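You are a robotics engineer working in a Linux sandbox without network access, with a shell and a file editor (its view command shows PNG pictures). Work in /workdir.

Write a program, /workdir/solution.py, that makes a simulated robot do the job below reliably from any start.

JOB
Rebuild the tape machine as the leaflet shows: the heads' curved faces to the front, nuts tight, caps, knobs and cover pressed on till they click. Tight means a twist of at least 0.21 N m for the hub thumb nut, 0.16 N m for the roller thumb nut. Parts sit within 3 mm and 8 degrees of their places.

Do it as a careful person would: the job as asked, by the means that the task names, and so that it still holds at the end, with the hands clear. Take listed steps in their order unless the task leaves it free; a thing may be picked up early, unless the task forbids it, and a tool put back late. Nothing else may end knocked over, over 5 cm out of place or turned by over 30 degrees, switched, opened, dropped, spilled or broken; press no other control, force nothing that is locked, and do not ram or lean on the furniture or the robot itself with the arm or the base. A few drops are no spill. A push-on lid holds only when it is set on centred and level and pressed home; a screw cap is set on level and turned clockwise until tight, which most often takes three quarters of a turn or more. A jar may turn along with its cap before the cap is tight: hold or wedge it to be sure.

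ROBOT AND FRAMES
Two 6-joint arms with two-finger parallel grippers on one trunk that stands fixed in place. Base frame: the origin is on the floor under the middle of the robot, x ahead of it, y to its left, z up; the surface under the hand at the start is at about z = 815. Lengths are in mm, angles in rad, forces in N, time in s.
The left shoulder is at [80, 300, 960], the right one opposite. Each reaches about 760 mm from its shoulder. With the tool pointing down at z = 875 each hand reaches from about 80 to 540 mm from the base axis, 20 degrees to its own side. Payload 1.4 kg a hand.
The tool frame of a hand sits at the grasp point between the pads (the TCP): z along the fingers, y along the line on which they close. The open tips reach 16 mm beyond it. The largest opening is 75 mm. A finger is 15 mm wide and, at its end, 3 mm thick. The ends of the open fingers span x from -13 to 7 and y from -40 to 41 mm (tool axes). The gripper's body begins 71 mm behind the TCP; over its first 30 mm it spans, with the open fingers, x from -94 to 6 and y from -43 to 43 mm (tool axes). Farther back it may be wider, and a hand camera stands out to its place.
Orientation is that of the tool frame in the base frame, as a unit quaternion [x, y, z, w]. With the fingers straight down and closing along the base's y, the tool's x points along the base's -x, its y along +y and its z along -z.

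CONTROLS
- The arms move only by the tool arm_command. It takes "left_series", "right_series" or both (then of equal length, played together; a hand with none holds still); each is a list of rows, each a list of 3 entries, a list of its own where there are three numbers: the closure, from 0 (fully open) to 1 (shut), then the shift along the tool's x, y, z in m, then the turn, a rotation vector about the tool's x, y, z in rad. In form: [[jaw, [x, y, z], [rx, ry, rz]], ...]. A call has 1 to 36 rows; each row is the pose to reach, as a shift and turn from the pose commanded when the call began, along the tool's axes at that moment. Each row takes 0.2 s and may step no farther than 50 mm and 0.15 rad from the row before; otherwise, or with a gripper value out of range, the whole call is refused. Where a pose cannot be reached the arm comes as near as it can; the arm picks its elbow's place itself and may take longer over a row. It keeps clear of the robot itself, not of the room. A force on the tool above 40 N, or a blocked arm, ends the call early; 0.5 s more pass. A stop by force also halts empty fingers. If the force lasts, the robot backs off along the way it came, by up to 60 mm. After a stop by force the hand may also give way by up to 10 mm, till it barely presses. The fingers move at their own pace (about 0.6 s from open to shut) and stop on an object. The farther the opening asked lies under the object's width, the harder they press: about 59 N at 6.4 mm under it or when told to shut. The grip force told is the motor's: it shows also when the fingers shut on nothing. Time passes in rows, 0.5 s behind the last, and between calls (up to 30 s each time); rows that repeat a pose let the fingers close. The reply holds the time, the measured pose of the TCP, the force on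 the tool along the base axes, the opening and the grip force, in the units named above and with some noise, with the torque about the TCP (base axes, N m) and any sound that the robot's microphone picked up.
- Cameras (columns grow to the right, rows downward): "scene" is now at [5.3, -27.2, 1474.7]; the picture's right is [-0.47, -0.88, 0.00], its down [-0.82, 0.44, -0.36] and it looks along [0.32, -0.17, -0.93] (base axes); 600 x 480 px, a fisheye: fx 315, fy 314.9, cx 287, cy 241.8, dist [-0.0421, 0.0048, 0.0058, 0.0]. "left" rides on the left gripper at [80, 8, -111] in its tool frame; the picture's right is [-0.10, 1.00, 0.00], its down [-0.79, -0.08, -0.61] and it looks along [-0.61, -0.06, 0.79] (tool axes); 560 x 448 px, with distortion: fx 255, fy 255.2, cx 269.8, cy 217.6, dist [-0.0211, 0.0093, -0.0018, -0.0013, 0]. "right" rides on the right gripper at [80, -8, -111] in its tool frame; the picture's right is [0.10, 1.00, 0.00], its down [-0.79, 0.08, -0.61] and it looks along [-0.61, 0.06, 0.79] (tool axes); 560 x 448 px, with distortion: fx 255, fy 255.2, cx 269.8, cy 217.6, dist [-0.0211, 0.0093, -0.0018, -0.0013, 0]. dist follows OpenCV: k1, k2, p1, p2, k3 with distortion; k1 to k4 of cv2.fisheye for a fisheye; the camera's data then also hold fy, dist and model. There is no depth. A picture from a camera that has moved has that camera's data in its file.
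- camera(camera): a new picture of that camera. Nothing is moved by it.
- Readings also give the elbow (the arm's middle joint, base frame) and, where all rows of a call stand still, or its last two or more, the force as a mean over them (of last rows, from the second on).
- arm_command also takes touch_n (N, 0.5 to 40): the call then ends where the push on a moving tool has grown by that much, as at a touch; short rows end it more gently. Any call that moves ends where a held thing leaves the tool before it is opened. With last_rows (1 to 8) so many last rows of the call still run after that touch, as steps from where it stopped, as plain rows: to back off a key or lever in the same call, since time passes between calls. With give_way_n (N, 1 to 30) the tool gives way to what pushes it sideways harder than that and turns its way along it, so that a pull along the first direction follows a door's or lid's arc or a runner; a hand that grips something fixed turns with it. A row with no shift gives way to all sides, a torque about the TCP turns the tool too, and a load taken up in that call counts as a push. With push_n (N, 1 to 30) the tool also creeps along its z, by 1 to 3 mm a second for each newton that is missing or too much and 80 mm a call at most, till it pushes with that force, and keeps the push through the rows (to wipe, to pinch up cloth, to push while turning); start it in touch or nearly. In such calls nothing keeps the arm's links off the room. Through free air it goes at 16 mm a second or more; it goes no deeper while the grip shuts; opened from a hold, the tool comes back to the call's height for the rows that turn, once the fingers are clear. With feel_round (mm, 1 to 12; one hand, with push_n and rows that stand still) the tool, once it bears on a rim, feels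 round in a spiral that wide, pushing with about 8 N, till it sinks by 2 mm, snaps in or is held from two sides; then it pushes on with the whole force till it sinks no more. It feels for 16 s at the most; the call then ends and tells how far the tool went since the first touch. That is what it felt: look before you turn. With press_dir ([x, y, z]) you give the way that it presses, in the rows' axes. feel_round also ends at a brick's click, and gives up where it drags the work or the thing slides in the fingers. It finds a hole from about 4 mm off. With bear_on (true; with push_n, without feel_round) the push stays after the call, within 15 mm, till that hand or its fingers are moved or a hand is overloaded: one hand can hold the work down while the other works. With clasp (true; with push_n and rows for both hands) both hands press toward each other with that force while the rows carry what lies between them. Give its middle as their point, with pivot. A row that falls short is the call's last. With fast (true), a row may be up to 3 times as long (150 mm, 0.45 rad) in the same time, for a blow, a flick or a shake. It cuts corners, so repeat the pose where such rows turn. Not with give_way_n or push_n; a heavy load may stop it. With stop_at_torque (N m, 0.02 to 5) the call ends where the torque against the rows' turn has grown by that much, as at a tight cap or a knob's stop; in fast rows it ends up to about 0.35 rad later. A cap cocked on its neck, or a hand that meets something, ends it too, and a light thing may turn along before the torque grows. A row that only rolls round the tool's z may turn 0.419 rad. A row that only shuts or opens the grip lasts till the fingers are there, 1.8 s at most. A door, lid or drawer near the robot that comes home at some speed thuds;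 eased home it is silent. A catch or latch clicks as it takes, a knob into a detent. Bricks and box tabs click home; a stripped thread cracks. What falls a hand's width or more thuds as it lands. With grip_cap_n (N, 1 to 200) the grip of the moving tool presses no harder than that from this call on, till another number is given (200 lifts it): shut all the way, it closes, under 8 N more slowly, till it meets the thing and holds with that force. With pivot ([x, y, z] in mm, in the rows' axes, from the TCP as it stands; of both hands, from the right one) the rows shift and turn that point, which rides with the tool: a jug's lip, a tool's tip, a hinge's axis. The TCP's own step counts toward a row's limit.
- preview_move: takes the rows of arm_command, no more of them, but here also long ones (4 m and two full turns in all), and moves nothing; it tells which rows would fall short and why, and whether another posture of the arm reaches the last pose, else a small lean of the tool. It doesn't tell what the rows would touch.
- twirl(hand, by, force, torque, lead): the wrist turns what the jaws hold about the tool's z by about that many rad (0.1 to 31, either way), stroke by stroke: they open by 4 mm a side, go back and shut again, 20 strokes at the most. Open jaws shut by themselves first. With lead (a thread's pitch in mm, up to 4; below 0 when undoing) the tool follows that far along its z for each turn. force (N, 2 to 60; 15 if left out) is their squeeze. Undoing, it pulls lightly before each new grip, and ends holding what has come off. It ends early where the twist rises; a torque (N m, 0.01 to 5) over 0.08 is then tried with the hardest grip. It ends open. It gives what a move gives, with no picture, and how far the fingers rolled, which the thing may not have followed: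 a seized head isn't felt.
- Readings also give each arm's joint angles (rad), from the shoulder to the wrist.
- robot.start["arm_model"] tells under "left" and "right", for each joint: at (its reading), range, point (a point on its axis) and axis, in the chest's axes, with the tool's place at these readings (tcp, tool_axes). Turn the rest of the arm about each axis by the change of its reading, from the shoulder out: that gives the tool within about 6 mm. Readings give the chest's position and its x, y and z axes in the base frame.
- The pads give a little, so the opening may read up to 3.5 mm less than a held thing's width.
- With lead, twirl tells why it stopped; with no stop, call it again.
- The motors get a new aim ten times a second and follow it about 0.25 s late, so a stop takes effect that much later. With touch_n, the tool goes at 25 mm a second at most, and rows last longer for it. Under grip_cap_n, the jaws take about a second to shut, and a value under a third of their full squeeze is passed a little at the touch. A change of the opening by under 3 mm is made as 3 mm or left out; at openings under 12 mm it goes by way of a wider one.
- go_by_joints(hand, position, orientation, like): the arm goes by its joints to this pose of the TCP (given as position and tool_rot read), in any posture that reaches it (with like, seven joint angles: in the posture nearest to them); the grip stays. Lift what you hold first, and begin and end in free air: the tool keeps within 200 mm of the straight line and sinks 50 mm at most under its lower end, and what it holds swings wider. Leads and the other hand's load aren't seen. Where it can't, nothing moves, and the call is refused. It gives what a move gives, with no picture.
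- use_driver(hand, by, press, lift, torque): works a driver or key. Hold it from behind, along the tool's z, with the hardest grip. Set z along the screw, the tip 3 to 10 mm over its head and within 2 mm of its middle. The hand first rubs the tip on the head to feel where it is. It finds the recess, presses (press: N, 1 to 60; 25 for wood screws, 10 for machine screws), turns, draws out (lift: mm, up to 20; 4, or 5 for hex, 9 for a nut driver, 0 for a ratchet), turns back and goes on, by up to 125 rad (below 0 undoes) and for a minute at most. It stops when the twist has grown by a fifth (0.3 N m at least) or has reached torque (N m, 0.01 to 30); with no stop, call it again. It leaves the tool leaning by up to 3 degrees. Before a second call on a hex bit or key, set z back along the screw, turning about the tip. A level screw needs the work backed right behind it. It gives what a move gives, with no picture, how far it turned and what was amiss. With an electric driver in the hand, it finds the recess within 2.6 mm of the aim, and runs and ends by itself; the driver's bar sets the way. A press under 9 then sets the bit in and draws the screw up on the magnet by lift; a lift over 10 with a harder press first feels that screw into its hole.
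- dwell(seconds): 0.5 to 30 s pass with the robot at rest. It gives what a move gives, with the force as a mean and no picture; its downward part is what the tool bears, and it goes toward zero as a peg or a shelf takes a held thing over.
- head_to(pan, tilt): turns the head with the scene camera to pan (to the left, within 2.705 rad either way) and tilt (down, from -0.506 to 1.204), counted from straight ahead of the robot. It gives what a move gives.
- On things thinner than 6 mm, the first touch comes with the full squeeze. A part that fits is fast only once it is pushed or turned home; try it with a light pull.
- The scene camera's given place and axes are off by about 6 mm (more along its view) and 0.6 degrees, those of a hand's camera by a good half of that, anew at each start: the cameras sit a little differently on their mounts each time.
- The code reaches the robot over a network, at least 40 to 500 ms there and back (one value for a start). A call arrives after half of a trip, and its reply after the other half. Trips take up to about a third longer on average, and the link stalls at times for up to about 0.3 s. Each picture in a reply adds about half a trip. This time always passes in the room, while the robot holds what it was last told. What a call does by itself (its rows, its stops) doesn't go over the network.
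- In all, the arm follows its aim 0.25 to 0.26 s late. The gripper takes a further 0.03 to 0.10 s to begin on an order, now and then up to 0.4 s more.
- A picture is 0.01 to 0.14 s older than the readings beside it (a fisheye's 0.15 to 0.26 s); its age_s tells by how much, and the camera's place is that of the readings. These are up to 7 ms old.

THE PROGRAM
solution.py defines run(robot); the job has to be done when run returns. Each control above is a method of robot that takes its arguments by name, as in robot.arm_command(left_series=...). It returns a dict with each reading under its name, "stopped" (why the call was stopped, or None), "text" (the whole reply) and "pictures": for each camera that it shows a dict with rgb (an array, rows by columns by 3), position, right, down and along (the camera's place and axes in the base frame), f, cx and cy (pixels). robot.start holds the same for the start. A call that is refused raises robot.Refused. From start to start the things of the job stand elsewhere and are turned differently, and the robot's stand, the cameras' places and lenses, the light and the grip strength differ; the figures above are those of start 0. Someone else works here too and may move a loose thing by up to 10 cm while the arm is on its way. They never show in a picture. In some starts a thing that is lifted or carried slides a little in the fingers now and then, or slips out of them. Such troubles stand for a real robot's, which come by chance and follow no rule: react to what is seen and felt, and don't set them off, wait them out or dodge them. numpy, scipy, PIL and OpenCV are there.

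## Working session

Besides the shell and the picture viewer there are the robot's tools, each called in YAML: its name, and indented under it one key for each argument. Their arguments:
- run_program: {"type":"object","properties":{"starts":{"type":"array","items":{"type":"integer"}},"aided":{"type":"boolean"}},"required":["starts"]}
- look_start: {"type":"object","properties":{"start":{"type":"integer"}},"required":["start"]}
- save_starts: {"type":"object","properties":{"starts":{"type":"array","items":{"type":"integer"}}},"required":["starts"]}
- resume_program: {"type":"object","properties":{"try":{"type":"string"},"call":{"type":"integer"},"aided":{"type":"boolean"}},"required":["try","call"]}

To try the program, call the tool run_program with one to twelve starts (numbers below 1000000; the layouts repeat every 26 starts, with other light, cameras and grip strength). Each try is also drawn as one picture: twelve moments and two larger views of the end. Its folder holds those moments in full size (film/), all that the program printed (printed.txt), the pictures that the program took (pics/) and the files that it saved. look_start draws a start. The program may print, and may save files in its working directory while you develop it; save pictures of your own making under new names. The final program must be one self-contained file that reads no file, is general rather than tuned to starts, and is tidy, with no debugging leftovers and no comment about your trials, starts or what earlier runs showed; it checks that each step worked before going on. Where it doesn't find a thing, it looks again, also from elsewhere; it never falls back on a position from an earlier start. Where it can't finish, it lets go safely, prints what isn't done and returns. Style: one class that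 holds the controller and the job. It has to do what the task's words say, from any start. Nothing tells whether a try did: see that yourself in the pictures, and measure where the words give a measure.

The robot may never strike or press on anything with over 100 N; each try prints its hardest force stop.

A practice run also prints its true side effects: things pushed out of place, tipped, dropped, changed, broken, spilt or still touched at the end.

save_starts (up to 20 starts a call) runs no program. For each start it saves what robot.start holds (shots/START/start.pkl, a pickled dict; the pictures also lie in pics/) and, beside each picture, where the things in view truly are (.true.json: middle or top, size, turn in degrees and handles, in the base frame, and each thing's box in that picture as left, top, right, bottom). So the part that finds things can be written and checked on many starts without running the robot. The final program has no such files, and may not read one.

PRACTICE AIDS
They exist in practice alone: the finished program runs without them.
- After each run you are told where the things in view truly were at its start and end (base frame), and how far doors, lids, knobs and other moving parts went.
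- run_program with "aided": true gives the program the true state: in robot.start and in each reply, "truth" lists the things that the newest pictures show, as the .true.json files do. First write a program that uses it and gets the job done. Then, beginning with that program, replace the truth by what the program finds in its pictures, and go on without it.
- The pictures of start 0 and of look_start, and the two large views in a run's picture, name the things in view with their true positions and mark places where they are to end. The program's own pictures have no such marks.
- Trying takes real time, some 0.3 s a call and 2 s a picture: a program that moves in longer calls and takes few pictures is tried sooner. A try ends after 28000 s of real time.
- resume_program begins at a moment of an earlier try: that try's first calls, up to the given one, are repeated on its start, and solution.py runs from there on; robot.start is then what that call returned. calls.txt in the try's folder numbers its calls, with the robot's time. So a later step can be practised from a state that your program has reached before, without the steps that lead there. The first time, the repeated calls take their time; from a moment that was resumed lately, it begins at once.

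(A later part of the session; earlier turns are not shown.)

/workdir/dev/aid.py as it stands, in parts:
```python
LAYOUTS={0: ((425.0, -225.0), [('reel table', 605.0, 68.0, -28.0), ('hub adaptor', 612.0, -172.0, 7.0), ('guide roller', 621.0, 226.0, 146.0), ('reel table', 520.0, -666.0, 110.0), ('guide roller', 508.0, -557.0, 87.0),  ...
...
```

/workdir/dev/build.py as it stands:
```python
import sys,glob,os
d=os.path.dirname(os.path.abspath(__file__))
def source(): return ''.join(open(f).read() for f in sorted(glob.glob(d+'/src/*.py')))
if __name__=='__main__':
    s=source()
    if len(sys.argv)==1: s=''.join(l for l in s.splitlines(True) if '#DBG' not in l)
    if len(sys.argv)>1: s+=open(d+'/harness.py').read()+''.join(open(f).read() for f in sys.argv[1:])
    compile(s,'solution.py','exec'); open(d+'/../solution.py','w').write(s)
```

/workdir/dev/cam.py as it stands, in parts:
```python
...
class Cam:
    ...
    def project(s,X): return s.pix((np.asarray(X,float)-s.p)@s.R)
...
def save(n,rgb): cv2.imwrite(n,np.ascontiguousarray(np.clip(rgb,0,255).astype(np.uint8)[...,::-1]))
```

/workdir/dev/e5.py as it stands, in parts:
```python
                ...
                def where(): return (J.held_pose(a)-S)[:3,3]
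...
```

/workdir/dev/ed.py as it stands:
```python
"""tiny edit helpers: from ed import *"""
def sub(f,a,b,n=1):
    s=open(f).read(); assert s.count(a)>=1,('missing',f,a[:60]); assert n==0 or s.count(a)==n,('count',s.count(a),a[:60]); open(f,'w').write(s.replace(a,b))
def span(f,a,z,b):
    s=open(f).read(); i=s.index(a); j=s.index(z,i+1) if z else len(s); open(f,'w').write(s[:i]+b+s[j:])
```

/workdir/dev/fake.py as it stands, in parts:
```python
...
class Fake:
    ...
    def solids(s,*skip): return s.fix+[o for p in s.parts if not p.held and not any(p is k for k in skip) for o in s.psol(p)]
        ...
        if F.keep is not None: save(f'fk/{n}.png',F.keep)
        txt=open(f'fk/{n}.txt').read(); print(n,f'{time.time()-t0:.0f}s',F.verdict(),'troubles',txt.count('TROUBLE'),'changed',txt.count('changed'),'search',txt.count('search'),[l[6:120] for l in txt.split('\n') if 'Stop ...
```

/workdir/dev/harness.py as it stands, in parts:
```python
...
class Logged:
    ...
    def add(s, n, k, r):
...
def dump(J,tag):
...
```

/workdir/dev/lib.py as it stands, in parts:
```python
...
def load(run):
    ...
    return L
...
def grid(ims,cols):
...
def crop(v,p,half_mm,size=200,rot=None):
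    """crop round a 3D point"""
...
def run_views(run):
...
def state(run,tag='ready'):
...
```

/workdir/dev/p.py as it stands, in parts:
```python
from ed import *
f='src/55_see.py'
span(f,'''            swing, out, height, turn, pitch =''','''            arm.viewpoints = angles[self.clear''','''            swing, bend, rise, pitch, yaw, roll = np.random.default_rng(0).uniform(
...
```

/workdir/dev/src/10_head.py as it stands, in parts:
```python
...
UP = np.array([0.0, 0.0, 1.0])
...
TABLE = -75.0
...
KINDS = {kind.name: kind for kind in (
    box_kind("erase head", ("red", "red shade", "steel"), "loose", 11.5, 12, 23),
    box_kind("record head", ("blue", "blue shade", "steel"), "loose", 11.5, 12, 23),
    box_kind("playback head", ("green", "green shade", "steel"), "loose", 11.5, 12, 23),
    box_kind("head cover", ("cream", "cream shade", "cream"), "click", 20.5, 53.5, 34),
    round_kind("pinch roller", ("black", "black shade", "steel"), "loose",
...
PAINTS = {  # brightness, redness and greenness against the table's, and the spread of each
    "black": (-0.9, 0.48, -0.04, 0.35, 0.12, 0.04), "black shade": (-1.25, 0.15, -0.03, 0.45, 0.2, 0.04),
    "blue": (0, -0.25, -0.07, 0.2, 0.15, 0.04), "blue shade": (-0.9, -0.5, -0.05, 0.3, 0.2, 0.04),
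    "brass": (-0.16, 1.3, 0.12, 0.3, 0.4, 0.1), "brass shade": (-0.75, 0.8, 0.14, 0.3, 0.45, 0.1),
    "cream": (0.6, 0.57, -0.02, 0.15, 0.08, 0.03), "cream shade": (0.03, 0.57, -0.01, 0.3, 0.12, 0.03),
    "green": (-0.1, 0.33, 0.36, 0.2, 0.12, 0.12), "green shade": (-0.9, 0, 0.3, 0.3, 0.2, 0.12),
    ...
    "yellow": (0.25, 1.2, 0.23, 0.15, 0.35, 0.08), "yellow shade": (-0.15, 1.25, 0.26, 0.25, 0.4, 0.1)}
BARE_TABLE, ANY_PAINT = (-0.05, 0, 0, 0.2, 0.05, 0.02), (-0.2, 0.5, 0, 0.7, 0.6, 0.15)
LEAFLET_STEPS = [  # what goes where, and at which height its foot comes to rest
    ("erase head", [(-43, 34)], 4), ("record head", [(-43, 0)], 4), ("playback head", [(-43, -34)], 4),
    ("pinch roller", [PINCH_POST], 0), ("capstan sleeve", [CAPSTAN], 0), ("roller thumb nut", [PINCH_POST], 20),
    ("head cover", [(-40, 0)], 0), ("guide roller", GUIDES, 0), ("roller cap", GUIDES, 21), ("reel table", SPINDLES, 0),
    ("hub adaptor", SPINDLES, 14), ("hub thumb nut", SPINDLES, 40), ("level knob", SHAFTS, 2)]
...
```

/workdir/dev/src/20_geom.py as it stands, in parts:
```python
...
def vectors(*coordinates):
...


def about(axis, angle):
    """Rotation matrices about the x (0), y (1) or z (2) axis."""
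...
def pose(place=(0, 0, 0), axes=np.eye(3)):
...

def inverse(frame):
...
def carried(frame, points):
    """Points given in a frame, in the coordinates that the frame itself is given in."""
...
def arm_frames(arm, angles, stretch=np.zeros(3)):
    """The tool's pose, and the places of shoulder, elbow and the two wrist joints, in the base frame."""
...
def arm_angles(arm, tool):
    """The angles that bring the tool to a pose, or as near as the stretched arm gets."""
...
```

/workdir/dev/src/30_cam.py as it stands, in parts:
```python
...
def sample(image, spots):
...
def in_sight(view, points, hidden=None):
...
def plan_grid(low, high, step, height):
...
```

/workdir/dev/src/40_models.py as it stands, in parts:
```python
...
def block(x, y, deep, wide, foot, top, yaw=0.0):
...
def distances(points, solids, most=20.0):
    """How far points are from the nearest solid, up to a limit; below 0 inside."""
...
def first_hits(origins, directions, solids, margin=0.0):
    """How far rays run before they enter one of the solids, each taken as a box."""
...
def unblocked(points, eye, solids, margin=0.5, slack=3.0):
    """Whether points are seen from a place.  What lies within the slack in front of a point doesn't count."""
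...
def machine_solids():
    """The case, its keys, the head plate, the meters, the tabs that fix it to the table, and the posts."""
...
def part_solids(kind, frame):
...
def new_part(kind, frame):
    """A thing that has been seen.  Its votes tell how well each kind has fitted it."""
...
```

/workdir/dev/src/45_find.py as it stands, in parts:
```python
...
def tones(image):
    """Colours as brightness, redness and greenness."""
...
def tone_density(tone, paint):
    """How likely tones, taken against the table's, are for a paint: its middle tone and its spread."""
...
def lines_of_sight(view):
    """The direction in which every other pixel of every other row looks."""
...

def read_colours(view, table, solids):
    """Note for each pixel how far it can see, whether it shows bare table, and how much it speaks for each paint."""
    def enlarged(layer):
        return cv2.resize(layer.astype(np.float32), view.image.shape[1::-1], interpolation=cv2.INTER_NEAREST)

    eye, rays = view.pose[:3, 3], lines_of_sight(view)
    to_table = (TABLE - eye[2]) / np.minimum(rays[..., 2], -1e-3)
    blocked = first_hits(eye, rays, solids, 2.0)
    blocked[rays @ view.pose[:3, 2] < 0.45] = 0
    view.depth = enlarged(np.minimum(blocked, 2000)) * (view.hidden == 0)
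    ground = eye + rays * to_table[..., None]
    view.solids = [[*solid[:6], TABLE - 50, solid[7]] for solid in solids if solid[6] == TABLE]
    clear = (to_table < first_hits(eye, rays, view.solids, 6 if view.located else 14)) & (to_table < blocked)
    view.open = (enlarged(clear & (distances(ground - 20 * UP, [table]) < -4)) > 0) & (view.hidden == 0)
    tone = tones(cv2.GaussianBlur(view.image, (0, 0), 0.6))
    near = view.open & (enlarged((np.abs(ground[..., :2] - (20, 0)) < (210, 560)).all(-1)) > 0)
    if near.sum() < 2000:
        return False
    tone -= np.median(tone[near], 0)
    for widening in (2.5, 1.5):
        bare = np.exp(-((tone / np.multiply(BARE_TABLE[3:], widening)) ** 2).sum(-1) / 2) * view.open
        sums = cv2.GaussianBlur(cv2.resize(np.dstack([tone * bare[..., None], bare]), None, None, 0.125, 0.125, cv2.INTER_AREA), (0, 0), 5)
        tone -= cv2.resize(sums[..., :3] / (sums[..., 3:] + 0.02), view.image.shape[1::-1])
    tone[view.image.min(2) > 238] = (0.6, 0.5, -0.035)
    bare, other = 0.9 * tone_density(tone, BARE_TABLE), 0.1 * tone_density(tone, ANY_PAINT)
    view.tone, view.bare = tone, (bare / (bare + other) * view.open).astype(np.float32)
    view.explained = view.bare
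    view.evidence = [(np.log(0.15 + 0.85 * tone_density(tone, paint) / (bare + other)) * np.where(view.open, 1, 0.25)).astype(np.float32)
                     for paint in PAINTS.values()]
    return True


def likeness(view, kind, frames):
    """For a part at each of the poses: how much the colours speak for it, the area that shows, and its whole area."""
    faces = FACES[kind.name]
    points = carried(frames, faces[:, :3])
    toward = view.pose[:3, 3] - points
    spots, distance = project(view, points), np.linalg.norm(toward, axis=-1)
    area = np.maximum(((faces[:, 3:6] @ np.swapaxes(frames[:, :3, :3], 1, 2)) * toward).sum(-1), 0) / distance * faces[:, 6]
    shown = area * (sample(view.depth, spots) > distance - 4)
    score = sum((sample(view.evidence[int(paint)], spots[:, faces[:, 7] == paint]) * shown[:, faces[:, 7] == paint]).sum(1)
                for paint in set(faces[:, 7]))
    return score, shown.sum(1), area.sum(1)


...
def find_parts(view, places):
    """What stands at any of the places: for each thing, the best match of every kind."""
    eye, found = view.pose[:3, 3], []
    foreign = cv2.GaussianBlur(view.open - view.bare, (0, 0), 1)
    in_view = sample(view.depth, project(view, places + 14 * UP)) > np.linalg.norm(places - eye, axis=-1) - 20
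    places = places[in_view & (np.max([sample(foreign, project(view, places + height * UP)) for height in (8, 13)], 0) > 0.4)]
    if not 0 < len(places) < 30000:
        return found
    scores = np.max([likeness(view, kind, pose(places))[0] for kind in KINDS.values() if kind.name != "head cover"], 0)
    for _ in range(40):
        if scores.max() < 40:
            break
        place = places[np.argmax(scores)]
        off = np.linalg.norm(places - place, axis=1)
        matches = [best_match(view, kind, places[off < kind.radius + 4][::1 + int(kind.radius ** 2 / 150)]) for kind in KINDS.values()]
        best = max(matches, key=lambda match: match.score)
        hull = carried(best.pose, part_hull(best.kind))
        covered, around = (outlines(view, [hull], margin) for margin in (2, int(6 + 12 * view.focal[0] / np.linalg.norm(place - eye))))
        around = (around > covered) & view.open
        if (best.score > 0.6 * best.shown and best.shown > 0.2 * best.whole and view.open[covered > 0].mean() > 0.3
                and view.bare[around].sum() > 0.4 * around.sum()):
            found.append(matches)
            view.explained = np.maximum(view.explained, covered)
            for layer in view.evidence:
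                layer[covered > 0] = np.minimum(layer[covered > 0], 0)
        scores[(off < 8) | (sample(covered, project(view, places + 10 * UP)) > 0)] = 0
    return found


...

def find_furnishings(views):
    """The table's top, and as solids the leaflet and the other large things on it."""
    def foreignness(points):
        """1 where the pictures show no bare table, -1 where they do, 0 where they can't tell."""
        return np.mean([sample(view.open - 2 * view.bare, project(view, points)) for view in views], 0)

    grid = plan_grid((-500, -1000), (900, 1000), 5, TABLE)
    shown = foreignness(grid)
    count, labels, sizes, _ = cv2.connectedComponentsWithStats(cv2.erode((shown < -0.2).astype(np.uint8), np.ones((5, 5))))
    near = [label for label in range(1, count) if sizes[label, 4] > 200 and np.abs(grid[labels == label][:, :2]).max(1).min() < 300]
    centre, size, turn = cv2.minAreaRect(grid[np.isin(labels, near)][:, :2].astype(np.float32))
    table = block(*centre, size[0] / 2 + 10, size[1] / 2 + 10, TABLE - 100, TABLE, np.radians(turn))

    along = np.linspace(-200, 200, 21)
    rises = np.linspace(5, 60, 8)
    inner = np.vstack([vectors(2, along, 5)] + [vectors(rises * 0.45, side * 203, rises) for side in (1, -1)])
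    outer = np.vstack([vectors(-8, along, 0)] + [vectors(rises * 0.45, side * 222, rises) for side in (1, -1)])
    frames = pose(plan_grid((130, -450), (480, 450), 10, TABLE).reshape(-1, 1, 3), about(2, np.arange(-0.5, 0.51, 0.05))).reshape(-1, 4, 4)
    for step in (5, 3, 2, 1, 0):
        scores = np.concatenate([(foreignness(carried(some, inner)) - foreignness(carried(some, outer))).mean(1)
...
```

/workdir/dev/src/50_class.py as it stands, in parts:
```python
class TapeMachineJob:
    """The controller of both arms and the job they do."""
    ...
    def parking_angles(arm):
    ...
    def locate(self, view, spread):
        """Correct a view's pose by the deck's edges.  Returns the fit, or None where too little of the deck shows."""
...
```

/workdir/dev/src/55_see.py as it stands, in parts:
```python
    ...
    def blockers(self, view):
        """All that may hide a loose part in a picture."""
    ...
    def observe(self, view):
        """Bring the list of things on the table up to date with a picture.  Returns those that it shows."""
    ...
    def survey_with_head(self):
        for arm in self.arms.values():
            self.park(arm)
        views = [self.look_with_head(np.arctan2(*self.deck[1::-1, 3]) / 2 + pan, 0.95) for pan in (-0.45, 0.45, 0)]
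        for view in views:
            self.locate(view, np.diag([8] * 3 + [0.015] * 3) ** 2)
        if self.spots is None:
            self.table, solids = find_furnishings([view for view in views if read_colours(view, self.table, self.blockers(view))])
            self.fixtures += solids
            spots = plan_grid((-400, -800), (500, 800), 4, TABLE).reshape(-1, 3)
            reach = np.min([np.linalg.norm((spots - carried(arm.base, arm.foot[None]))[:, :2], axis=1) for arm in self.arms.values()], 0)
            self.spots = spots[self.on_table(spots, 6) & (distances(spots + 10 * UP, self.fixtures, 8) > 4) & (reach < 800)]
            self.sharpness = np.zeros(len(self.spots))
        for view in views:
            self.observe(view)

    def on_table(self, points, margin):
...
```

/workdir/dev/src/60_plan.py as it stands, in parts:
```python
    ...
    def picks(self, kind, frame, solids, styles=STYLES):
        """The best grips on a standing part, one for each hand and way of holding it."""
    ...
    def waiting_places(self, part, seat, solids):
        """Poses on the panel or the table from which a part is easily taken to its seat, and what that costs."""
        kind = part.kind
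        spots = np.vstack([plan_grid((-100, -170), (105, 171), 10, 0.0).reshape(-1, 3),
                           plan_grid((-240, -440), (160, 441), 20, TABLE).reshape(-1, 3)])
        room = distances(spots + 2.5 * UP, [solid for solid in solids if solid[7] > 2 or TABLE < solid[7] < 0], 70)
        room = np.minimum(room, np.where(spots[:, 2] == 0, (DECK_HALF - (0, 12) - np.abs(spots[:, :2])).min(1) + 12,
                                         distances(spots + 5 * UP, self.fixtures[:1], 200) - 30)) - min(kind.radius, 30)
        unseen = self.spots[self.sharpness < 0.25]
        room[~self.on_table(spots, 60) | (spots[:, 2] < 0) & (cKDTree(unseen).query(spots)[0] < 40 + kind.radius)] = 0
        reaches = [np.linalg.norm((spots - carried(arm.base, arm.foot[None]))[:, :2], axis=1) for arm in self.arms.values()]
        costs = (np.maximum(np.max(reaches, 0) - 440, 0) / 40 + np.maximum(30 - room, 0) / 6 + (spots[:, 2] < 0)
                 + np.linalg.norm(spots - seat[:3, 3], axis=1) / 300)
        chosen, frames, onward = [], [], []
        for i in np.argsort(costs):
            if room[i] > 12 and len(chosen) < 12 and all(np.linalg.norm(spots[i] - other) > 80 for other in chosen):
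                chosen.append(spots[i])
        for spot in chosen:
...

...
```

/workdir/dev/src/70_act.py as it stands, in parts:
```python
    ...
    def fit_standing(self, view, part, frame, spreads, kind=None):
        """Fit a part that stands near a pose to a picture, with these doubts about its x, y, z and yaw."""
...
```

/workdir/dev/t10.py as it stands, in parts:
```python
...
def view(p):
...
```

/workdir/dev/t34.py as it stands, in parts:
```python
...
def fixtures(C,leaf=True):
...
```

View /workdir/dev/m.png

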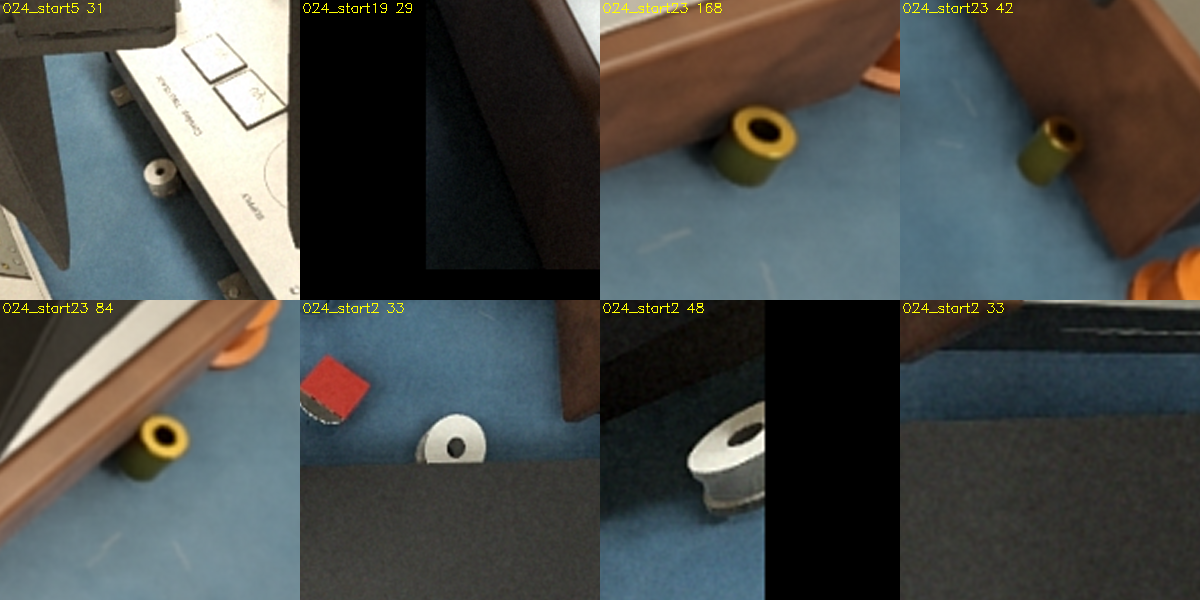

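```bash
cd /workdir/dev; export OMP_NUM_THREADS=1; cat > det.py <<'EOF'
"""detector test bench on the real survey runs (024): yields (n,J,i,view,truth)"""
from lib import *
exec(open('aid.py').read().split('\n')[0])
def truth(n):
    d,T=LAYOUTS[n%26]; return [(t[0],pose((t[1]-d[0]+1,t[2]-d[1]+3,TABLE),about(2,np.radians(t[3]+90)))) for t in T if t[0] in KINDS]
def views(run,most=200):
    J=state(run); L=load(run); V=run_views(run); first=[i for i,v in V.items() if v.deck is not None]
    for i in first[:most]:
        v=V[i]
        for h,a in J.arms.items():
            r=L[i][2]; a.angles=arm_angles(a,pose(r[h+'_position'],Rotation.from_quat(r[h+'_tool_rot']).as_matrix())) if h+'_position' in r else J.parking_angles(a); a.offset=np.eye(4)
        v.arm=v.hand and J.arms[v.hand]
        if v.hand: v.arm.angles=v.angles
        yield J,i,v
EOF
cat > t53.py <<'EOF'
from det import *
import collections
D=collections.defaultdict(list)
u=np.linspace(-1,1,30)[:,None]; z=np.linspace(-68,-8,7)[None]; g=np.linspace(3,21,4)[None]
S={'cheek':np.vstack([vectors(u*115,s*200,z).reshape(-1,3) for s in(1,-1)]),'front':vectors(-125,u*180,z).reshape(-1,3),'back':vectors(125,u*180,z).reshape(-1,3),
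 'sh side':np.vstack([vectors(u*115,s*(200+g),TABLE).reshape(-1,3) for s in(1,-1)]),'sh front':vectors(-125-g,u*180,TABLE).reshape(-1,3),'sh back':vectors(125+g,u*95,TABLE).reshape(-1,3),'panel':vectors(110+0*g,u*180,1).reshape(-1,3)}
for n in (2,5,6,9,10,17,18,19,21,23,24,25):
    parts=[s for k,F in truth(n) for s in part_solids(KINDS[k],F)]
    for J,i,v in views(f'024_start{n}',16):
        if not read_colours(v,J.table,J.blockers(v)) or v.doubt.max()>3 and not v.located: continue
        S['shelf']=carried(inverse(J.deck),vectors(150,u*400,855).reshape(-1,3))
        for k,P in S.items():
            ok=in_sight(v,P)&unblocked(P,v.pose[:3,3],J.blockers(v)+parts,0,2)
            if ok.sum()>8: D[k].append(sample(v.tone.astype(np.float32),project(v,P[ok]))[::1+ok.sum()//40])
for k,a in D.items():
    a=np.vstack(a); print(k,len(a)); print(np.percentile(a,[3,15,50,85,97],axis=0).T.round(2))
a=np.vstack([x for k in D if k.startswith('sh ') for x in D[k]])
for lo in np.arange(-1.8,.2,.2):
    m=(a[:,0]>lo)&(a[:,0]<lo+.2)
    if m.sum()>10: print(round(lo,1),m.sum(),np.percentile(a[m,1],[5,25,50,75,95]).round(2),np.percentile(a[m,2],[5,50,95]).round(2))
EOF
timeout 560 python3 t53.py
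```

```text
panel 2794
[[ 0.1   0.18  0.29  0.41  0.76]
 [ 0.43  0.53  0.61  0.67  0.75]
 [-0.05 -0.04 -0.03 -0.02 -0.  ]]
shelf 80
[[-0.96 -0.85 -0.64 -0.38 -0.27]
 [ 0.42  0.46  0.48  0.54  0.56]
 [-0.07 -0.06 -0.05 -0.03 -0.02]]
sh front 1635
[[-0.91 -0.2  -0.09 -0.03  0.02]
 [-0.04 -0.02  0.01  0.05  0.19]
 [-0.03 -0.02 -0.01  0.    0.01]]
cheek 897
[[-1.44 -0.95 -0.49 -0.07  0.04]
 [ 0.24  0.41  0.64  0.99  1.12]
 [-0.14 -0.13 -0.1  -0.06 -0.03]]
back 310
[[-1.43 -1.18 -0.87 -0.51 -0.32]
 [ 0.18  0.31  0.43  0.55  0.74]
 [-0.06 -0.04 -0.02  0.    0.03]]
sh side 878
[[-1.65 -1.   -0.26 -0.06  0.04]
 [-0.03 -0.01  0.02  0.19  0.32]
 [-0.03 -0.02 -0.    0.01  0.05]]
sh back 382
[[-1.56 -1.28 -1.11 -0.9  -0.71]
 [ 0.08  0.17  0.23  0.27  0.35]
 [-0.04 -0.02  0.01  0.02  0.04]]
front 961
[[-1.29 -1.02 -0.47 -0.15  0.07]
 [-0.01  0.04  0.21  0.43  0.98]
 [-0.21 -0.06 -0.03 -0.02 -0.  ]]
-1.8 29 [0.07 0.2  0.23 0.28 0.32] [-0.1   0.    0.04]
-1.6 70 [0.08 0.21 0.24 0.29 0.38] [-0.03  0.02  0.07]
-1.4 97 [0.11 0.18 0.23 0.27 0.34] [-0.04  0.    0.05]
-1.2 249 [0.13 0.19 0.23 0.26 0.29] [-0.03  0.01  0.04]
-1.0 114 [-0.01  0.12  0.2   0.24  0.28] [-0.03  0.    0.03]
-0.8 97 [-0.05  0.03  0.08  0.15  0.26] [-0.04 -0.    0.04]
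-0.6 183 [-0.04 -0.01  0.02  0.05  0.17] [-0.03 -0.01  0.01]
-0.4 270 [-0.03 -0.01  0.02  0.04  0.12] [-0.03 -0.01  0.01]
-0.2 1606 [-0.03 -0.01  0.01  0.02  0.06] [-0.02 -0.01  0.01]
-0.0 161 [-0.01  0.    0.02  0.06  0.22] [-0.03 -0.01  0.01]
```

```bash
cd /workdir/dev; export OMP_NUM_THREADS=1; cat > t54.py <<'EOF'
from det import *
for n in (2,5,6,9,10,17,18,19,21,23,24,25):
    J=state(f'024_start{n}'); x,y,yaw,a,b=J.table[:5]; C=np.array([(x,y,0)])+vectors([1,1,-1,-1],[1,-1,-1,1],0)*(a,b,0)@about(2,yaw).T
    print(n,'deck',J.deck[0,3].round(),'x',np.sort(C[:,0]).round(),'y',np.sort(C[:,1]).round(),'front base',(C[:,0].min()+J.deck[0,3]).round())
print(min((t[1]-d[0],n,t[0]) for n,(d,T) in LAYOUTS.items() for t in T), sorted((t[1],n,t[0]) for n,(d,T) in LAYOUTS.items() for t in T)[:12])
EOF
python3 t54.py
```

```text
2 deck 323.0 x [-135. -135.  490.  490.] y [-670. -670.  665.  665.] front base 188.0
5 deck 427.0 x [-215. -215.  490.  490.] y [-665. -665.  670.  670.] front base 212.0
6 deck 380.0 x [-185. -185.  495.  495.] y [-665. -665.  665.  665.] front base 195.0
9 deck 520.0 x [-220. -220.  490.  490.] y [-670. -670.  665.  665.] front base 300.0
10 deck 384.0 x [-185. -185.  490.  490.] y [-665. -665.  670.  670.] front base 199.0
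17 deck 479.0 x [-220. -220.  490.  490.] y [-665. -665.  670.  670.] front base 259.0
18 deck 423.0 x [-215. -215.  490.  490.] y [-670. -670.  665.  665.] front base 208.0
19 deck 486.0 x [-220. -220.  490.  490.] y [-665. -665.  675.  675.] front base 266.0
21 deck 425.0 x [-215. -215.  495.  495.] y [-670. -670.  665.  665.] front base 210.0
23 deck 523.0 x [-220. -220.  490.  490.] y [-665. -665.  670.  670.] front base 303.0
24 deck 416.0 x [-215. -215.  490.  490.] y [-670. -670.  665.  665.] front base 201.0
25 deck 374.0 x [-185. -185.  495.  495.] y [-665. -665.  670.  670.] front base 189.0
(-187.0, 11, 'playback head') [(169.0, 2, 'capstan sleeve'), (183.0, 2, 'head cover'), (184.0, 2, 'guide roller'), (193.0, 2, 'level knob'), (193.0, 25, 'capstan sleeve'), (206.0, 2, 'erase head'), (214.0, 10, 'head cover'), (218.0, 20, 'roller thumb nut'), (219.0, 20, 'hub adaptor'), (222.0, 6, 'record head'), (223.0, 6, 'head cover'), (227.0, 6, 'reel table')]
```

```bash
cd /workdir/dev; export OMP_NUM_THREADS=1; cp -r src src_024; cat > t55.py <<'EOF'
"""per-view detection over the 024 survey runs: python3 t55.py tag layouts..."""
from det import *
import sys
rows=[]
for n in map(int,sys.argv[2:]):
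    T=truth(n); seen=set()
    for J,i,v in views(f'024_start{n}',24):
        if n==2 and not seen: J.table=block(157.5,0,332.5,668,TABLE-100,TABLE)
        seen.add(i); J.parts=[]; sp=plan_grid((-400,-800),(500,800),4,TABLE).reshape(-1,3)
        if len(seen)==1: J.spots=sp[J.on_table(sp,6)&(distances(sp+10*UP,J.fixtures,8)>4)&(sp[:,0]<330)]; J.sharpness=np.zeros(len(J.spots))
        for p in J.observe(v):
            d,k=min((np.linalg.norm((F-p.pose)[:2,3]),j) for j,(k,F) in enumerate(T))
            rows.append((n,i,k if d<25 else None,p.kind.name,T[k][0],d,p.pose[:2,3].round(),v.fisheye))
pickle.dump(rows,open(f'det_{sys.argv[1]}.pkl','wb'))
EOF
cat > t56.py <<'EOF'
from det import *
import sys
for tag in sys.argv[1:]:
    R=sum((pickle.load(open(f,'rb')) for f in glob.glob(f'det_{tag}[ab].pkl')),[])
    print(tag,'hits',sum(r[2] is not None for r in R),'wrong kind',sum(r[2] is not None and r[3]!=r[4] for r in R),'phantoms',[(r[0],r[1],r[3][:9],*r[6].astype(int).tolist()) for r in R if r[2] is None])
    o=[]
    for n in sorted({r[0] for r in R}):
        for j,(k,F) in enumerate(truth(n)):
            if distances(F[None,:3,3]+5*UP,machine_solids()[:1],99)[0]<60 or F[0,3]+LAYOUTS[n][0][0]<200: o.append(f"{n}:{k.split()[0][:4]}{k.split()[-1][:3]} {sum(r[0]==n and r[2]==j and r[3]==k for r in R)}/{sum(r[0]==n and r[2]==j for r in R)}")
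    print(' '.join(o))
EOF
time (python3 t55.py olda 2 5 6 9 10 17 & python3 t55.py oldb 18 19 21 23 24 25; wait); python3 t56.py old
```

```text
old hits 1084 wrong kind 8 phantoms [(19, 8, 'head cove', -122, 676), (19, 8, 'pinch rol', -146, 668), (19, 14, 'head cove', 121, 672), (19, 14, 'reel tabl', 22, 675), (19, 27, 'hub thumb', -44, -214), (19, 27, 'hub thumb', 0, -212), (19, 29, 'pinch rol', -47, -215), (19, 31, 'hub thumb', -40, -214), (19, 37, 'level kno', 135, 18), (19, 37, 'level kno', 134, -65), (21, 20, 'head cove', -145, -235), (21, 31, 'level kno', 134, 94), (23, 33, 'level kno', 135, -71), (2, 8, 'level kno', -124, -303), (2, 16, 'head cove', -170, -336), (2, 20, 'reel tabl', -161, -81), (2, 20, 'hub thumb', -158, 42), (2, 20, 'reel tabl', -170, -139), (2, 20, 'pinch rol', -166, -196), (2, 29, 'level kno', 135, 88), (2, 29, 'hub thumb', 137, -138), (2, 44, 'level kno', -155, 43), (2, 48, 'level kno', 134, 43), (2, 48, 'hub thumb', 138, -80), (2, 48, 'level kno', 134, 152), (2, 50, 'level kno', 134, -89), (2, 52, 'level kno', 134, 36), (2, 52, 'level kno', 136, -73), (2, 52, 'hub thumb', 138, 72), (2, 60, 'pinch rol', -158, -210), (2, 60, 'level kno', -164, -250), (2, 60, 'roller th', 100, -298), (5, 8, 'hub adapt', -168, 437), (5, 8, 'guide rol', 29, 450), (5, 8, 'head cove', 147, 652), (5, 8, 'head cove', 36, 652), (5, 8, 'head cove', 243, 96), (5, 8, 'head cove', 236, 652), (5, 8, 'head cove', -85, 652), (5, 11, 'head cove', 115, 667), (5, 14, 'head cove', 109, 657), (5, 14, 'head cove', 232, 658), (5, 14, 'head cove', -21, 657), (5, 14, 'head cove', -135, 655), (5, 27, 'head cove', -138, -302), (5, 31, 'level kno', 134, -38), (5, 31, 'hub thumb', 138, 66), (5, 31, 'level kno', 137, -89), (17, 8, 'head cove', -140, -234)]
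2:guidrol 2/3 2:playhea 8/8 2:capssle 2/2 2:levekno 9/9 2:rollnut 8/8 2:headcov 1/1 5:reeltab 1/1 5:hubada 5/5 5:recohea 5/5 5:playhea 1/1 5:hubnut 1/1 5:guidrol 1/1 6:recohea 6/6 6:playhea 3/3 6:capssle 3/3 6:hubnut 1/1 9:recohea 7/7 9:playhea 5/5 9:capssle 8/8 9:hubnut 3/3 9:reeltab 1/1 9:guidrol 1/1 10:hubada 4/4 10:guidrol 5/5 10:capssle 1/1 10:hubnut 1/1 10:hubnut 2/2 17:reeltab 1/1 17:capssle 7/7 18:guidrol 0/0 18:recohea 5/5 18:playhea 0/0 18:hubnut 4/4 18:rollnut 4/4 19:reeltab 1/1 19:hubada 7/7 19:playhea 6/6 19:hubnut 0/0 19:reeltab 2/2 19:pincrol 1/1 21:guidrol 3/3 21:playhea 5/5 21:capssle 2/2 21:pincrol 1/1 21:hubnut 1/1 21:hubnut 1/1 21:hubada 1/1 23:reeltab 12/12 23:hubada 11/11 23:capssle 0/0 24:playhea 5/5 24:hubnut 5/5 25:hubada 4/4 25:playhea 1/1 25:capssle 2/3 25:pincrol 6/6 25:hubnut 3/3 25:rollnut 4/4
real	2m29.863s
user	4m45.298s
sys	0m1.971s
```

```bash
cd /workdir/dev; export OMP_NUM_THREADS=1; python3 - <<'EOF'
from ed import *
sub('det.py',"        if v.hand: v.arm.angles=v.angles\n","        if v.hand: v.arm.angles=v.angles\n        else: J.locate(v,np.diag([8]*3+[0.015]*3)**2)\n")
sub('det.py',"if v.deck is not None]","if v.deck is not None and i>8]")
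sub('src/10_head.py','''BARE_TABLE, ANY_PAINT = (-0.05, 0, 0, 0.2, 0.05, 0.02), (-0.2, 0.5, 0, 0.7, 0.6, 0.15)
''','''BARE_TABLE, ANY_PAINT = (-0.05, 0, 0, 0.2, 0.05, 0.02), (-0.2, 0.5, 0, 0.7, 0.6, 0.15)
SHADOWS = [(-0.5, 0.03, 0, 0.25, 0.06, 0.02), (-1.2, 0.23, 0, 0.25, 0.06, 0.03)]
CASE_PAINTS = [(-0.5, 0.7, -0.1, 0.45, 0.28, 0.03), (-0.8, 0.42, -0.03, 0.35, 0.14, 0.03), (0.3, 0.6, -0.03, 0.13, 0.07, 0.02)]
''')
span('src/45_find.py','def read_colours','def likeness','''def read_colours(view, table, solids):
    """Note for each pixel how far it can see, whether it shows bare table or case, and how much it speaks for each paint."""
    def enlarged(layer):
        return cv2.resize(layer.astype(np.float32), view.image.shape[1::-1], interpolation=cv2.INTER_NEAREST)

    eye, rays = view.pose[:3, 3], lines_of_sight(view)
    to_table = (TABLE - eye[2]) / np.minimum(rays[..., 2], -1e-3)
    blocked = first_hits(eye, rays, solids, 2.0)
    blocked[rays @ view.pose[:3, 2] < 0.45] = 0
    view.depth = enlarged(np.minimum(blocked, 2000)) * (view.hidden == 0)
    ground = eye + rays * to_table[..., None]
    view.solids, margin = [[*solid[:6], TABLE - 50, solid[7]] for solid in solids if solid[6] == TABLE], 6 if view.located else 14
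    clear = (to_table < first_hits(eye, rays, view.solids, margin)) & (to_table < blocked)
    view.open = (enlarged(clear & (distances(ground - 20 * UP, [table]) < -4)) > 0) & (view.hidden == 0)
    case = (enlarged(first_hits(eye, rays, view.solids[:1], margin) < np.minimum(to_table, blocked)) > 0) & (view.hidden == 0)
    shaded = enlarged(distances(ground + UP, [solid for solid in solids if solid[4] > 100 and solid[7] > TABLE + 30], 60) < 60)
    tone = tones(cv2.GaussianBlur(view.image, (0, 0), 0.6))
    near = view.open & (enlarged((np.abs(ground[..., :2] - (20, 0)) < (210, 560)).all(-1)) > 0)
    if near.sum() < 2000:
        return False
    tone -= np.median(tone[near], 0)
    for widening in (2.5, 1.5):
        bare = np.exp(-((tone / np.multiply(BARE_TABLE[3:], widening)) ** 2).sum(-1) / 2) * view.open
        sums = cv2.GaussianBlur(cv2.resize(np.dstack([tone * bare[..., None], bare]), None, None, 0.125, 0.125, cv2.INTER_AREA), (0, 0), 5)
        tone -= cv2.resize(sums[..., :3] / (sums[..., 3:] + 0.02), view.image.shape[1::-1])
    tone[view.image.min(2) > 238] = (0.6, 0.5, -0.035)
    table_only, other = 0.9 * tone_density(tone, BARE_TABLE), 0.1 * tone_density(tone, ANY_PAINT)
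    bare = table_only + 0.15 * (np.maximum(shaded, case) * sum(tone_density(tone, paint) for paint in SHADOWS)
                                + case * sum(tone_density(tone, paint) for paint in CASE_PAINTS))
    view.tone, view.known = tone, view.open | case
    view.bare, view.explained = ((density / (density + other) * view.known).astype(np.float32) for density in (bare, table_only))
    view.evidence = [(np.log(0.15 + 0.85 * tone_density(tone, paint) / (bare + other)) * np.where(view.known, 1, 0.25)).astype(np.float32)
                     for paint in PAINTS.values()]
    return True


''')
sub('src/45_find.py','cv2.GaussianBlur(view.open - view.bare, (0, 0), 1)','cv2.GaussianBlur(view.known - view.bare, (0, 0), 1)')
sub('src/45_find.py','around = (around > covered) & view.open','around = (around > covered) & view.known')
sub('src/45_find.py','view.open[covered > 0].mean() > 0.3','view.known[covered > 0].mean() > 0.3')
sub('src/45_find.py','sample(view.open - 2 * view.bare, project(view, points))','sample(view.open * (1 - 2 * view.explained), project(view, points))')
EOF
time (python3 t55.py newa 2 5 6 9 10 17 & python3 t55.py newb 18 19 21 23 24 25; wait); python3 t56.py new
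```

```text
new hits 957 wrong kind 11 phantoms [(2, 60, 'roller th', 100, -298), (5, 27, 'head cove', -138, -302)]
2:guidrol 0/1 2:playhea 9/9 2:capssle 2/2 2:levekno 7/7 2:rollnut 8/8 2:headcov 3/3 5:reeltab 2/2 5:hubada 4/4 5:recohea 3/3 5:playhea 2/2 5:hubnut 1/1 5:guidrol 1/1 6:recohea 5/5 6:playhea 3/3 6:capssle 3/3 6:hubnut 2/2 9:recohea 6/6 9:playhea 4/4 9:capssle 7/7 9:hubnut 4/4 9:reeltab 1/1 9:guidrol 1/1 10:hubada 4/4 10:guidrol 4/5 10:capssle 1/3 10:hubnut 1/1 10:hubnut 2/2 17:reeltab 4/4 17:capssle 4/4 18:guidrol 1/1 18:recohea 5/5 18:playhea 2/2 18:hubnut 3/3 18:rollnut 3/3 19:reeltab 1/1 19:hubada 6/6 19:playhea 5/5 19:hubnut 0/0 19:reeltab 2/2 19:pincrol 1/1 21:guidrol 2/2 21:playhea 4/4 21:capssle 5/5 21:pincrol 3/3 21:hubnut 1/1 21:hubnut 3/3 21:hubada 1/1 23:reeltab 11/11 23:hubada 10/10 23:capssle 1/1 24:playhea 4/4 24:hubnut 4/4 25:hubada 5/5 25:playhea 1/1 25:capssle 2/2 25:pincrol 5/5 25:hubnut 4/4 25:rollnut 3/3
real	2m1.086s
user	3m54.919s
sys	0m1.757s
```

```bash
cd /workdir/dev; export OMP_NUM_THREADS=1; cat > t57.py <<'EOF'
from det import *
for tag in('old','new'):
    R=sum((pickle.load(open(f,'rb')) for f in glob.glob(f'det_{tag}[ab].pkl')),[])
    print(tag,sum(r[1]>8 and r[2] is not None for r in R),[(r[0],r[1],r[4],r[3]) for r in R if r[2] is not None and r[3]!=r[4] and r[1]>8])
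ims=[]
for n,i,p in [(2,33,(-140,261,-62)),(2,60,(100,-298,-62)),(5,27,(-150,-310,-60))]:
    for J,j,v in views(f'024_start{n}',24):
        if j!=i: continue
        J.table=block(157.5,0,332.5,668,TABLE-100,TABLE) if n==2 else J.table; J.parts=[]
        read_colours(v,J.table,J.blockers(v)); ims.append(crop(v,p,90,300)[0]); im=v.image; v.image=np.dstack([v.known*255.,v.bare*255,(v.depth>np.linalg.norm(v.pose[:3,3]-p)-10)*255.]).astype(np.float32); ims.append(crop(v,p,90,300)[0]); v.image=im
        sp=plan_grid(np.subtract(p,50),np.add(p,50),4,TABLE).reshape(-1,3)
        for M in find_parts(v,sp): print(n,[(m.kind.name,round(m.score),round(m.shown/m.whole,2),m.pose[:2,3].round(),round(J.fit_standing(v,new_part(m.kind,m.pose),m.pose,(3,3,1,.15)).share,2)) for m in sorted(M,key=lambda m:-m.score)[:3]])
save('m.png',grid(ims,6))
EOF
python3 t57.py | sed 's/np.float..//g; s/array//g'
```

```text
old 893 [(19, 20, 'hub thumb nut', 'pinch roller'), (23, 14, 'pinch roller', 'hub thumb nut'), (23, 53, 'hub thumb nut', 'pinch roller'), (23, 68, 'pinch roller', 'hub thumb nut'), (25, 14, 'capstan sleeve', 'roller thumb nut'), (2, 48, 'guide roller', 'head cover'), (17, 23, 'reel table', 'pinch roller')]
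new 957 [(19, 20, 'hub thumb nut', 'pinch roller'), (23, 14, 'pinch roller', 'hub thumb nut'), (23, 53, 'hub thumb nut', 'pinch roller'), (23, 68, 'pinch roller', 'hub thumb nut'), (2, 23, 'guide roller', 'level knob'), (10, 11, 'capstan sleeve', 'roller thumb nut'), (10, 14, 'capstan sleeve', 'roller thumb nut'), (10, 18, 'guide roller', 'level knob'), (10, 20, 'roller thumb nut', 'hub adaptor'), (10, 25, 'playback head', 'roller cap'), (17, 23, 'reel table', 'pinch roller')]
2 [('erase head', 3229, (1.0), ([-114.,  314.]), 0.78), ('head cover', 1012, (0.39), ([-159.,  253.]), 0.1), ('roller thumb nut', 247, (1.0), ([-116.,  315.]), 0.45)]
2 [('hub adaptor', 500, (0.48), ([  97., -299.]), 0.65), ('roller thumb nut', 303, (0.57), ([  92., -297.]), 0.83), ('erase head', 240, (0.81), ([  78., -321.]), 0.45)]
5 [('head cover', 24132, (0.65), ([-154., -316.]), 0.9), ('guide roller', 3863, (1.0), ([-151., -334.]), 0.06), ('level knob', 1822, (1.0), ([-149., -335.]), 0.11)]
```

View /workdir/dev/m.png

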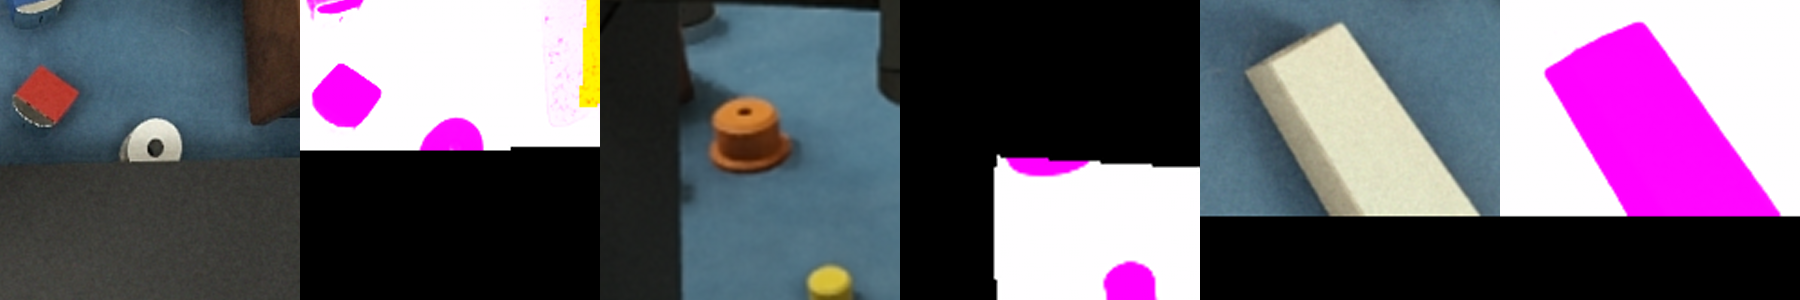

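```bash
cd /workdir/dev; export OMP_NUM_THREADS=1; python3 - <<'EOF'
from ed import *
sub('src/45_find.py','''def find_furnishings(views):
    """The table's top, and as solids the leaflet and the other large things on it."""''','''def find_furnishings(views, shelf):
    """The table's top, which may run on under the robot's shelf, and as solids the leaflet and the other large things on it."""''')
sub('src/45_find.py','''    centre, size, turn = cv2.minAreaRect(grid[np.isin(labels, near)][:, :2].astype(np.float32))
''','''    top = grid[np.isin(labels, near)]
    top = np.vstack([top, top[distances(top * (1, 1, 0), [shelf], 60) < 50] - (40, 0, 0)])
    centre, size, turn = cv2.minAreaRect(top[:, :2].astype(np.float32))
''')
sub('src/55_see.py','''            self.table, solids = find_furnishings([view for view in views if read_colours(view, self.table, self.blockers(view))])
''','''            readable = [view for view in views if read_colours(view, self.table, self.blockers(view))]
            self.table, solids = find_furnishings(readable, self.fixtures[-1])
''')
sub('src/60_plan.py','self.on_table(spots, 60)','self.on_table(spots, 80)')
EOF
cat > world.py <<'EOF'
"""a job that knows the true layout, without any robot motion"""
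import fake,lib
from fake import *
lib.say=fake.say=lambda *a:None
def world(n):
    F=Fake(n); J=TapeMachineJob(F); J.deck=F.deck; J.fixtures=list(F.fix); J.table=block(140,0,355,670,TABLE-100,TABLE)
    if n in(24,25): J.fixtures+=state(f'024_start{n}').fixtures[-7:]
    for a in J.arms.values(): a.base=inverse(J.deck); a.angles=J.parking_angles(a); a.aim=arm_frames(a,a.angles)[0]
    J.parts=[new_part(p.kind,p.pose) for p in F.parts]; J.spots=plan_grid((-200,-600),(400,600),20,TABLE).reshape(-1,3); J.sharpness=np.ones(len(J.spots)); J.working=J.arms['left']
    return J
EOF
cat > t58.py <<'EOF'
from world import *
order=[s[0] for s in LEAFLET_STEPS]
for n in map(int,sys.argv[1:]):
    J=world(n); out=[]; t0=time.time()
    for p in J.parts:
        k=order.index(p.kind.name)
        later=J.fixtures+[s for name,places,h in LEAFLET_STEPS[:k+1] for pl in places for s in part_solids(KINDS[name],pose((*pl,h)))]+[s for o in J.parts if o is not p and order.index(o.kind.name)>=k for s in part_solids(o.kind,o.pose)]
        c=lambda S:(lambda P:P[0].cost if P else np.inf)(J.picks(p.kind,p.pose,S))
        l=c(later)
        if l>7: out.append(f"{p.kind.name} {p.pose[:2,3].astype(int)} later {l:.0f} now {c(J.solids(without=p)):.0f} alone {c(J.fixtures):.0f}")
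    print(n,f'{time.time()-t0:.0f}s','; '.join(out),flush=True)
EOF
(python3 t58.py $(seq 0 12) > a.txt & python3 t58.py $(seq 13 25) > b.txt; wait); cat a.txt b.txt | tr -s ' '
```

```text
0 26s 
1 41s reel table [179 89] later inf now inf alone inf; hub adaptor [180 -45] later 11 now 9 alone 9; hub thumb nut [ 141 -212] later inf now 10 alone 10
2 81s capstan sleeve [-156 139] later inf now inf alone inf
3 22s 
4 24s 
5 53s guide roller [139 3] later 13 now 13 alone 13
6 55s record head [-153 170] later inf now inf alone inf
7 21s 
8 24s 
9 30s reel table [166 -46] later inf now inf alone inf; guide roller [148 30] later inf now inf alone inf
10 70s guide roller [-145 -14] later inf now inf alone inf
11 38s reel table [184 57] later inf now 13 alone 13; pinch roller [174 -59] later 13 now 13 alone 13
12 24s 
13 34s 
14 31s reel table [ 175 -184] later 10 now 10 alone 10
15 40s reel table [172 88] later 11 now 8 alone 8
16 23s 
17 29s reel table [181 130] later inf now inf alone inf
18 23s 
19 36s reel table [ 180 -155] later inf now inf alone inf; reel table [173 158] later inf now 16 alone 16; pinch roller [152 61] later 12 now 12 alone 12
20 38s 
21 69s capstan sleeve [-131 30] later 12 now 12 alone 12; hub thumb nut [175 166] later 12 now 12 alone 12
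22 25s 
23 51s guide roller [271 328] later inf now inf alone inf; reel table [186 16] later inf now inf alone inf; capstan sleeve [-84 205] later 9 now 9 alone 9
24 24s 
25 70s capstan sleeve [-182 139] later 13 now 13 alone 13; pinch roller [-142 12] later inf now inf alone inf
```

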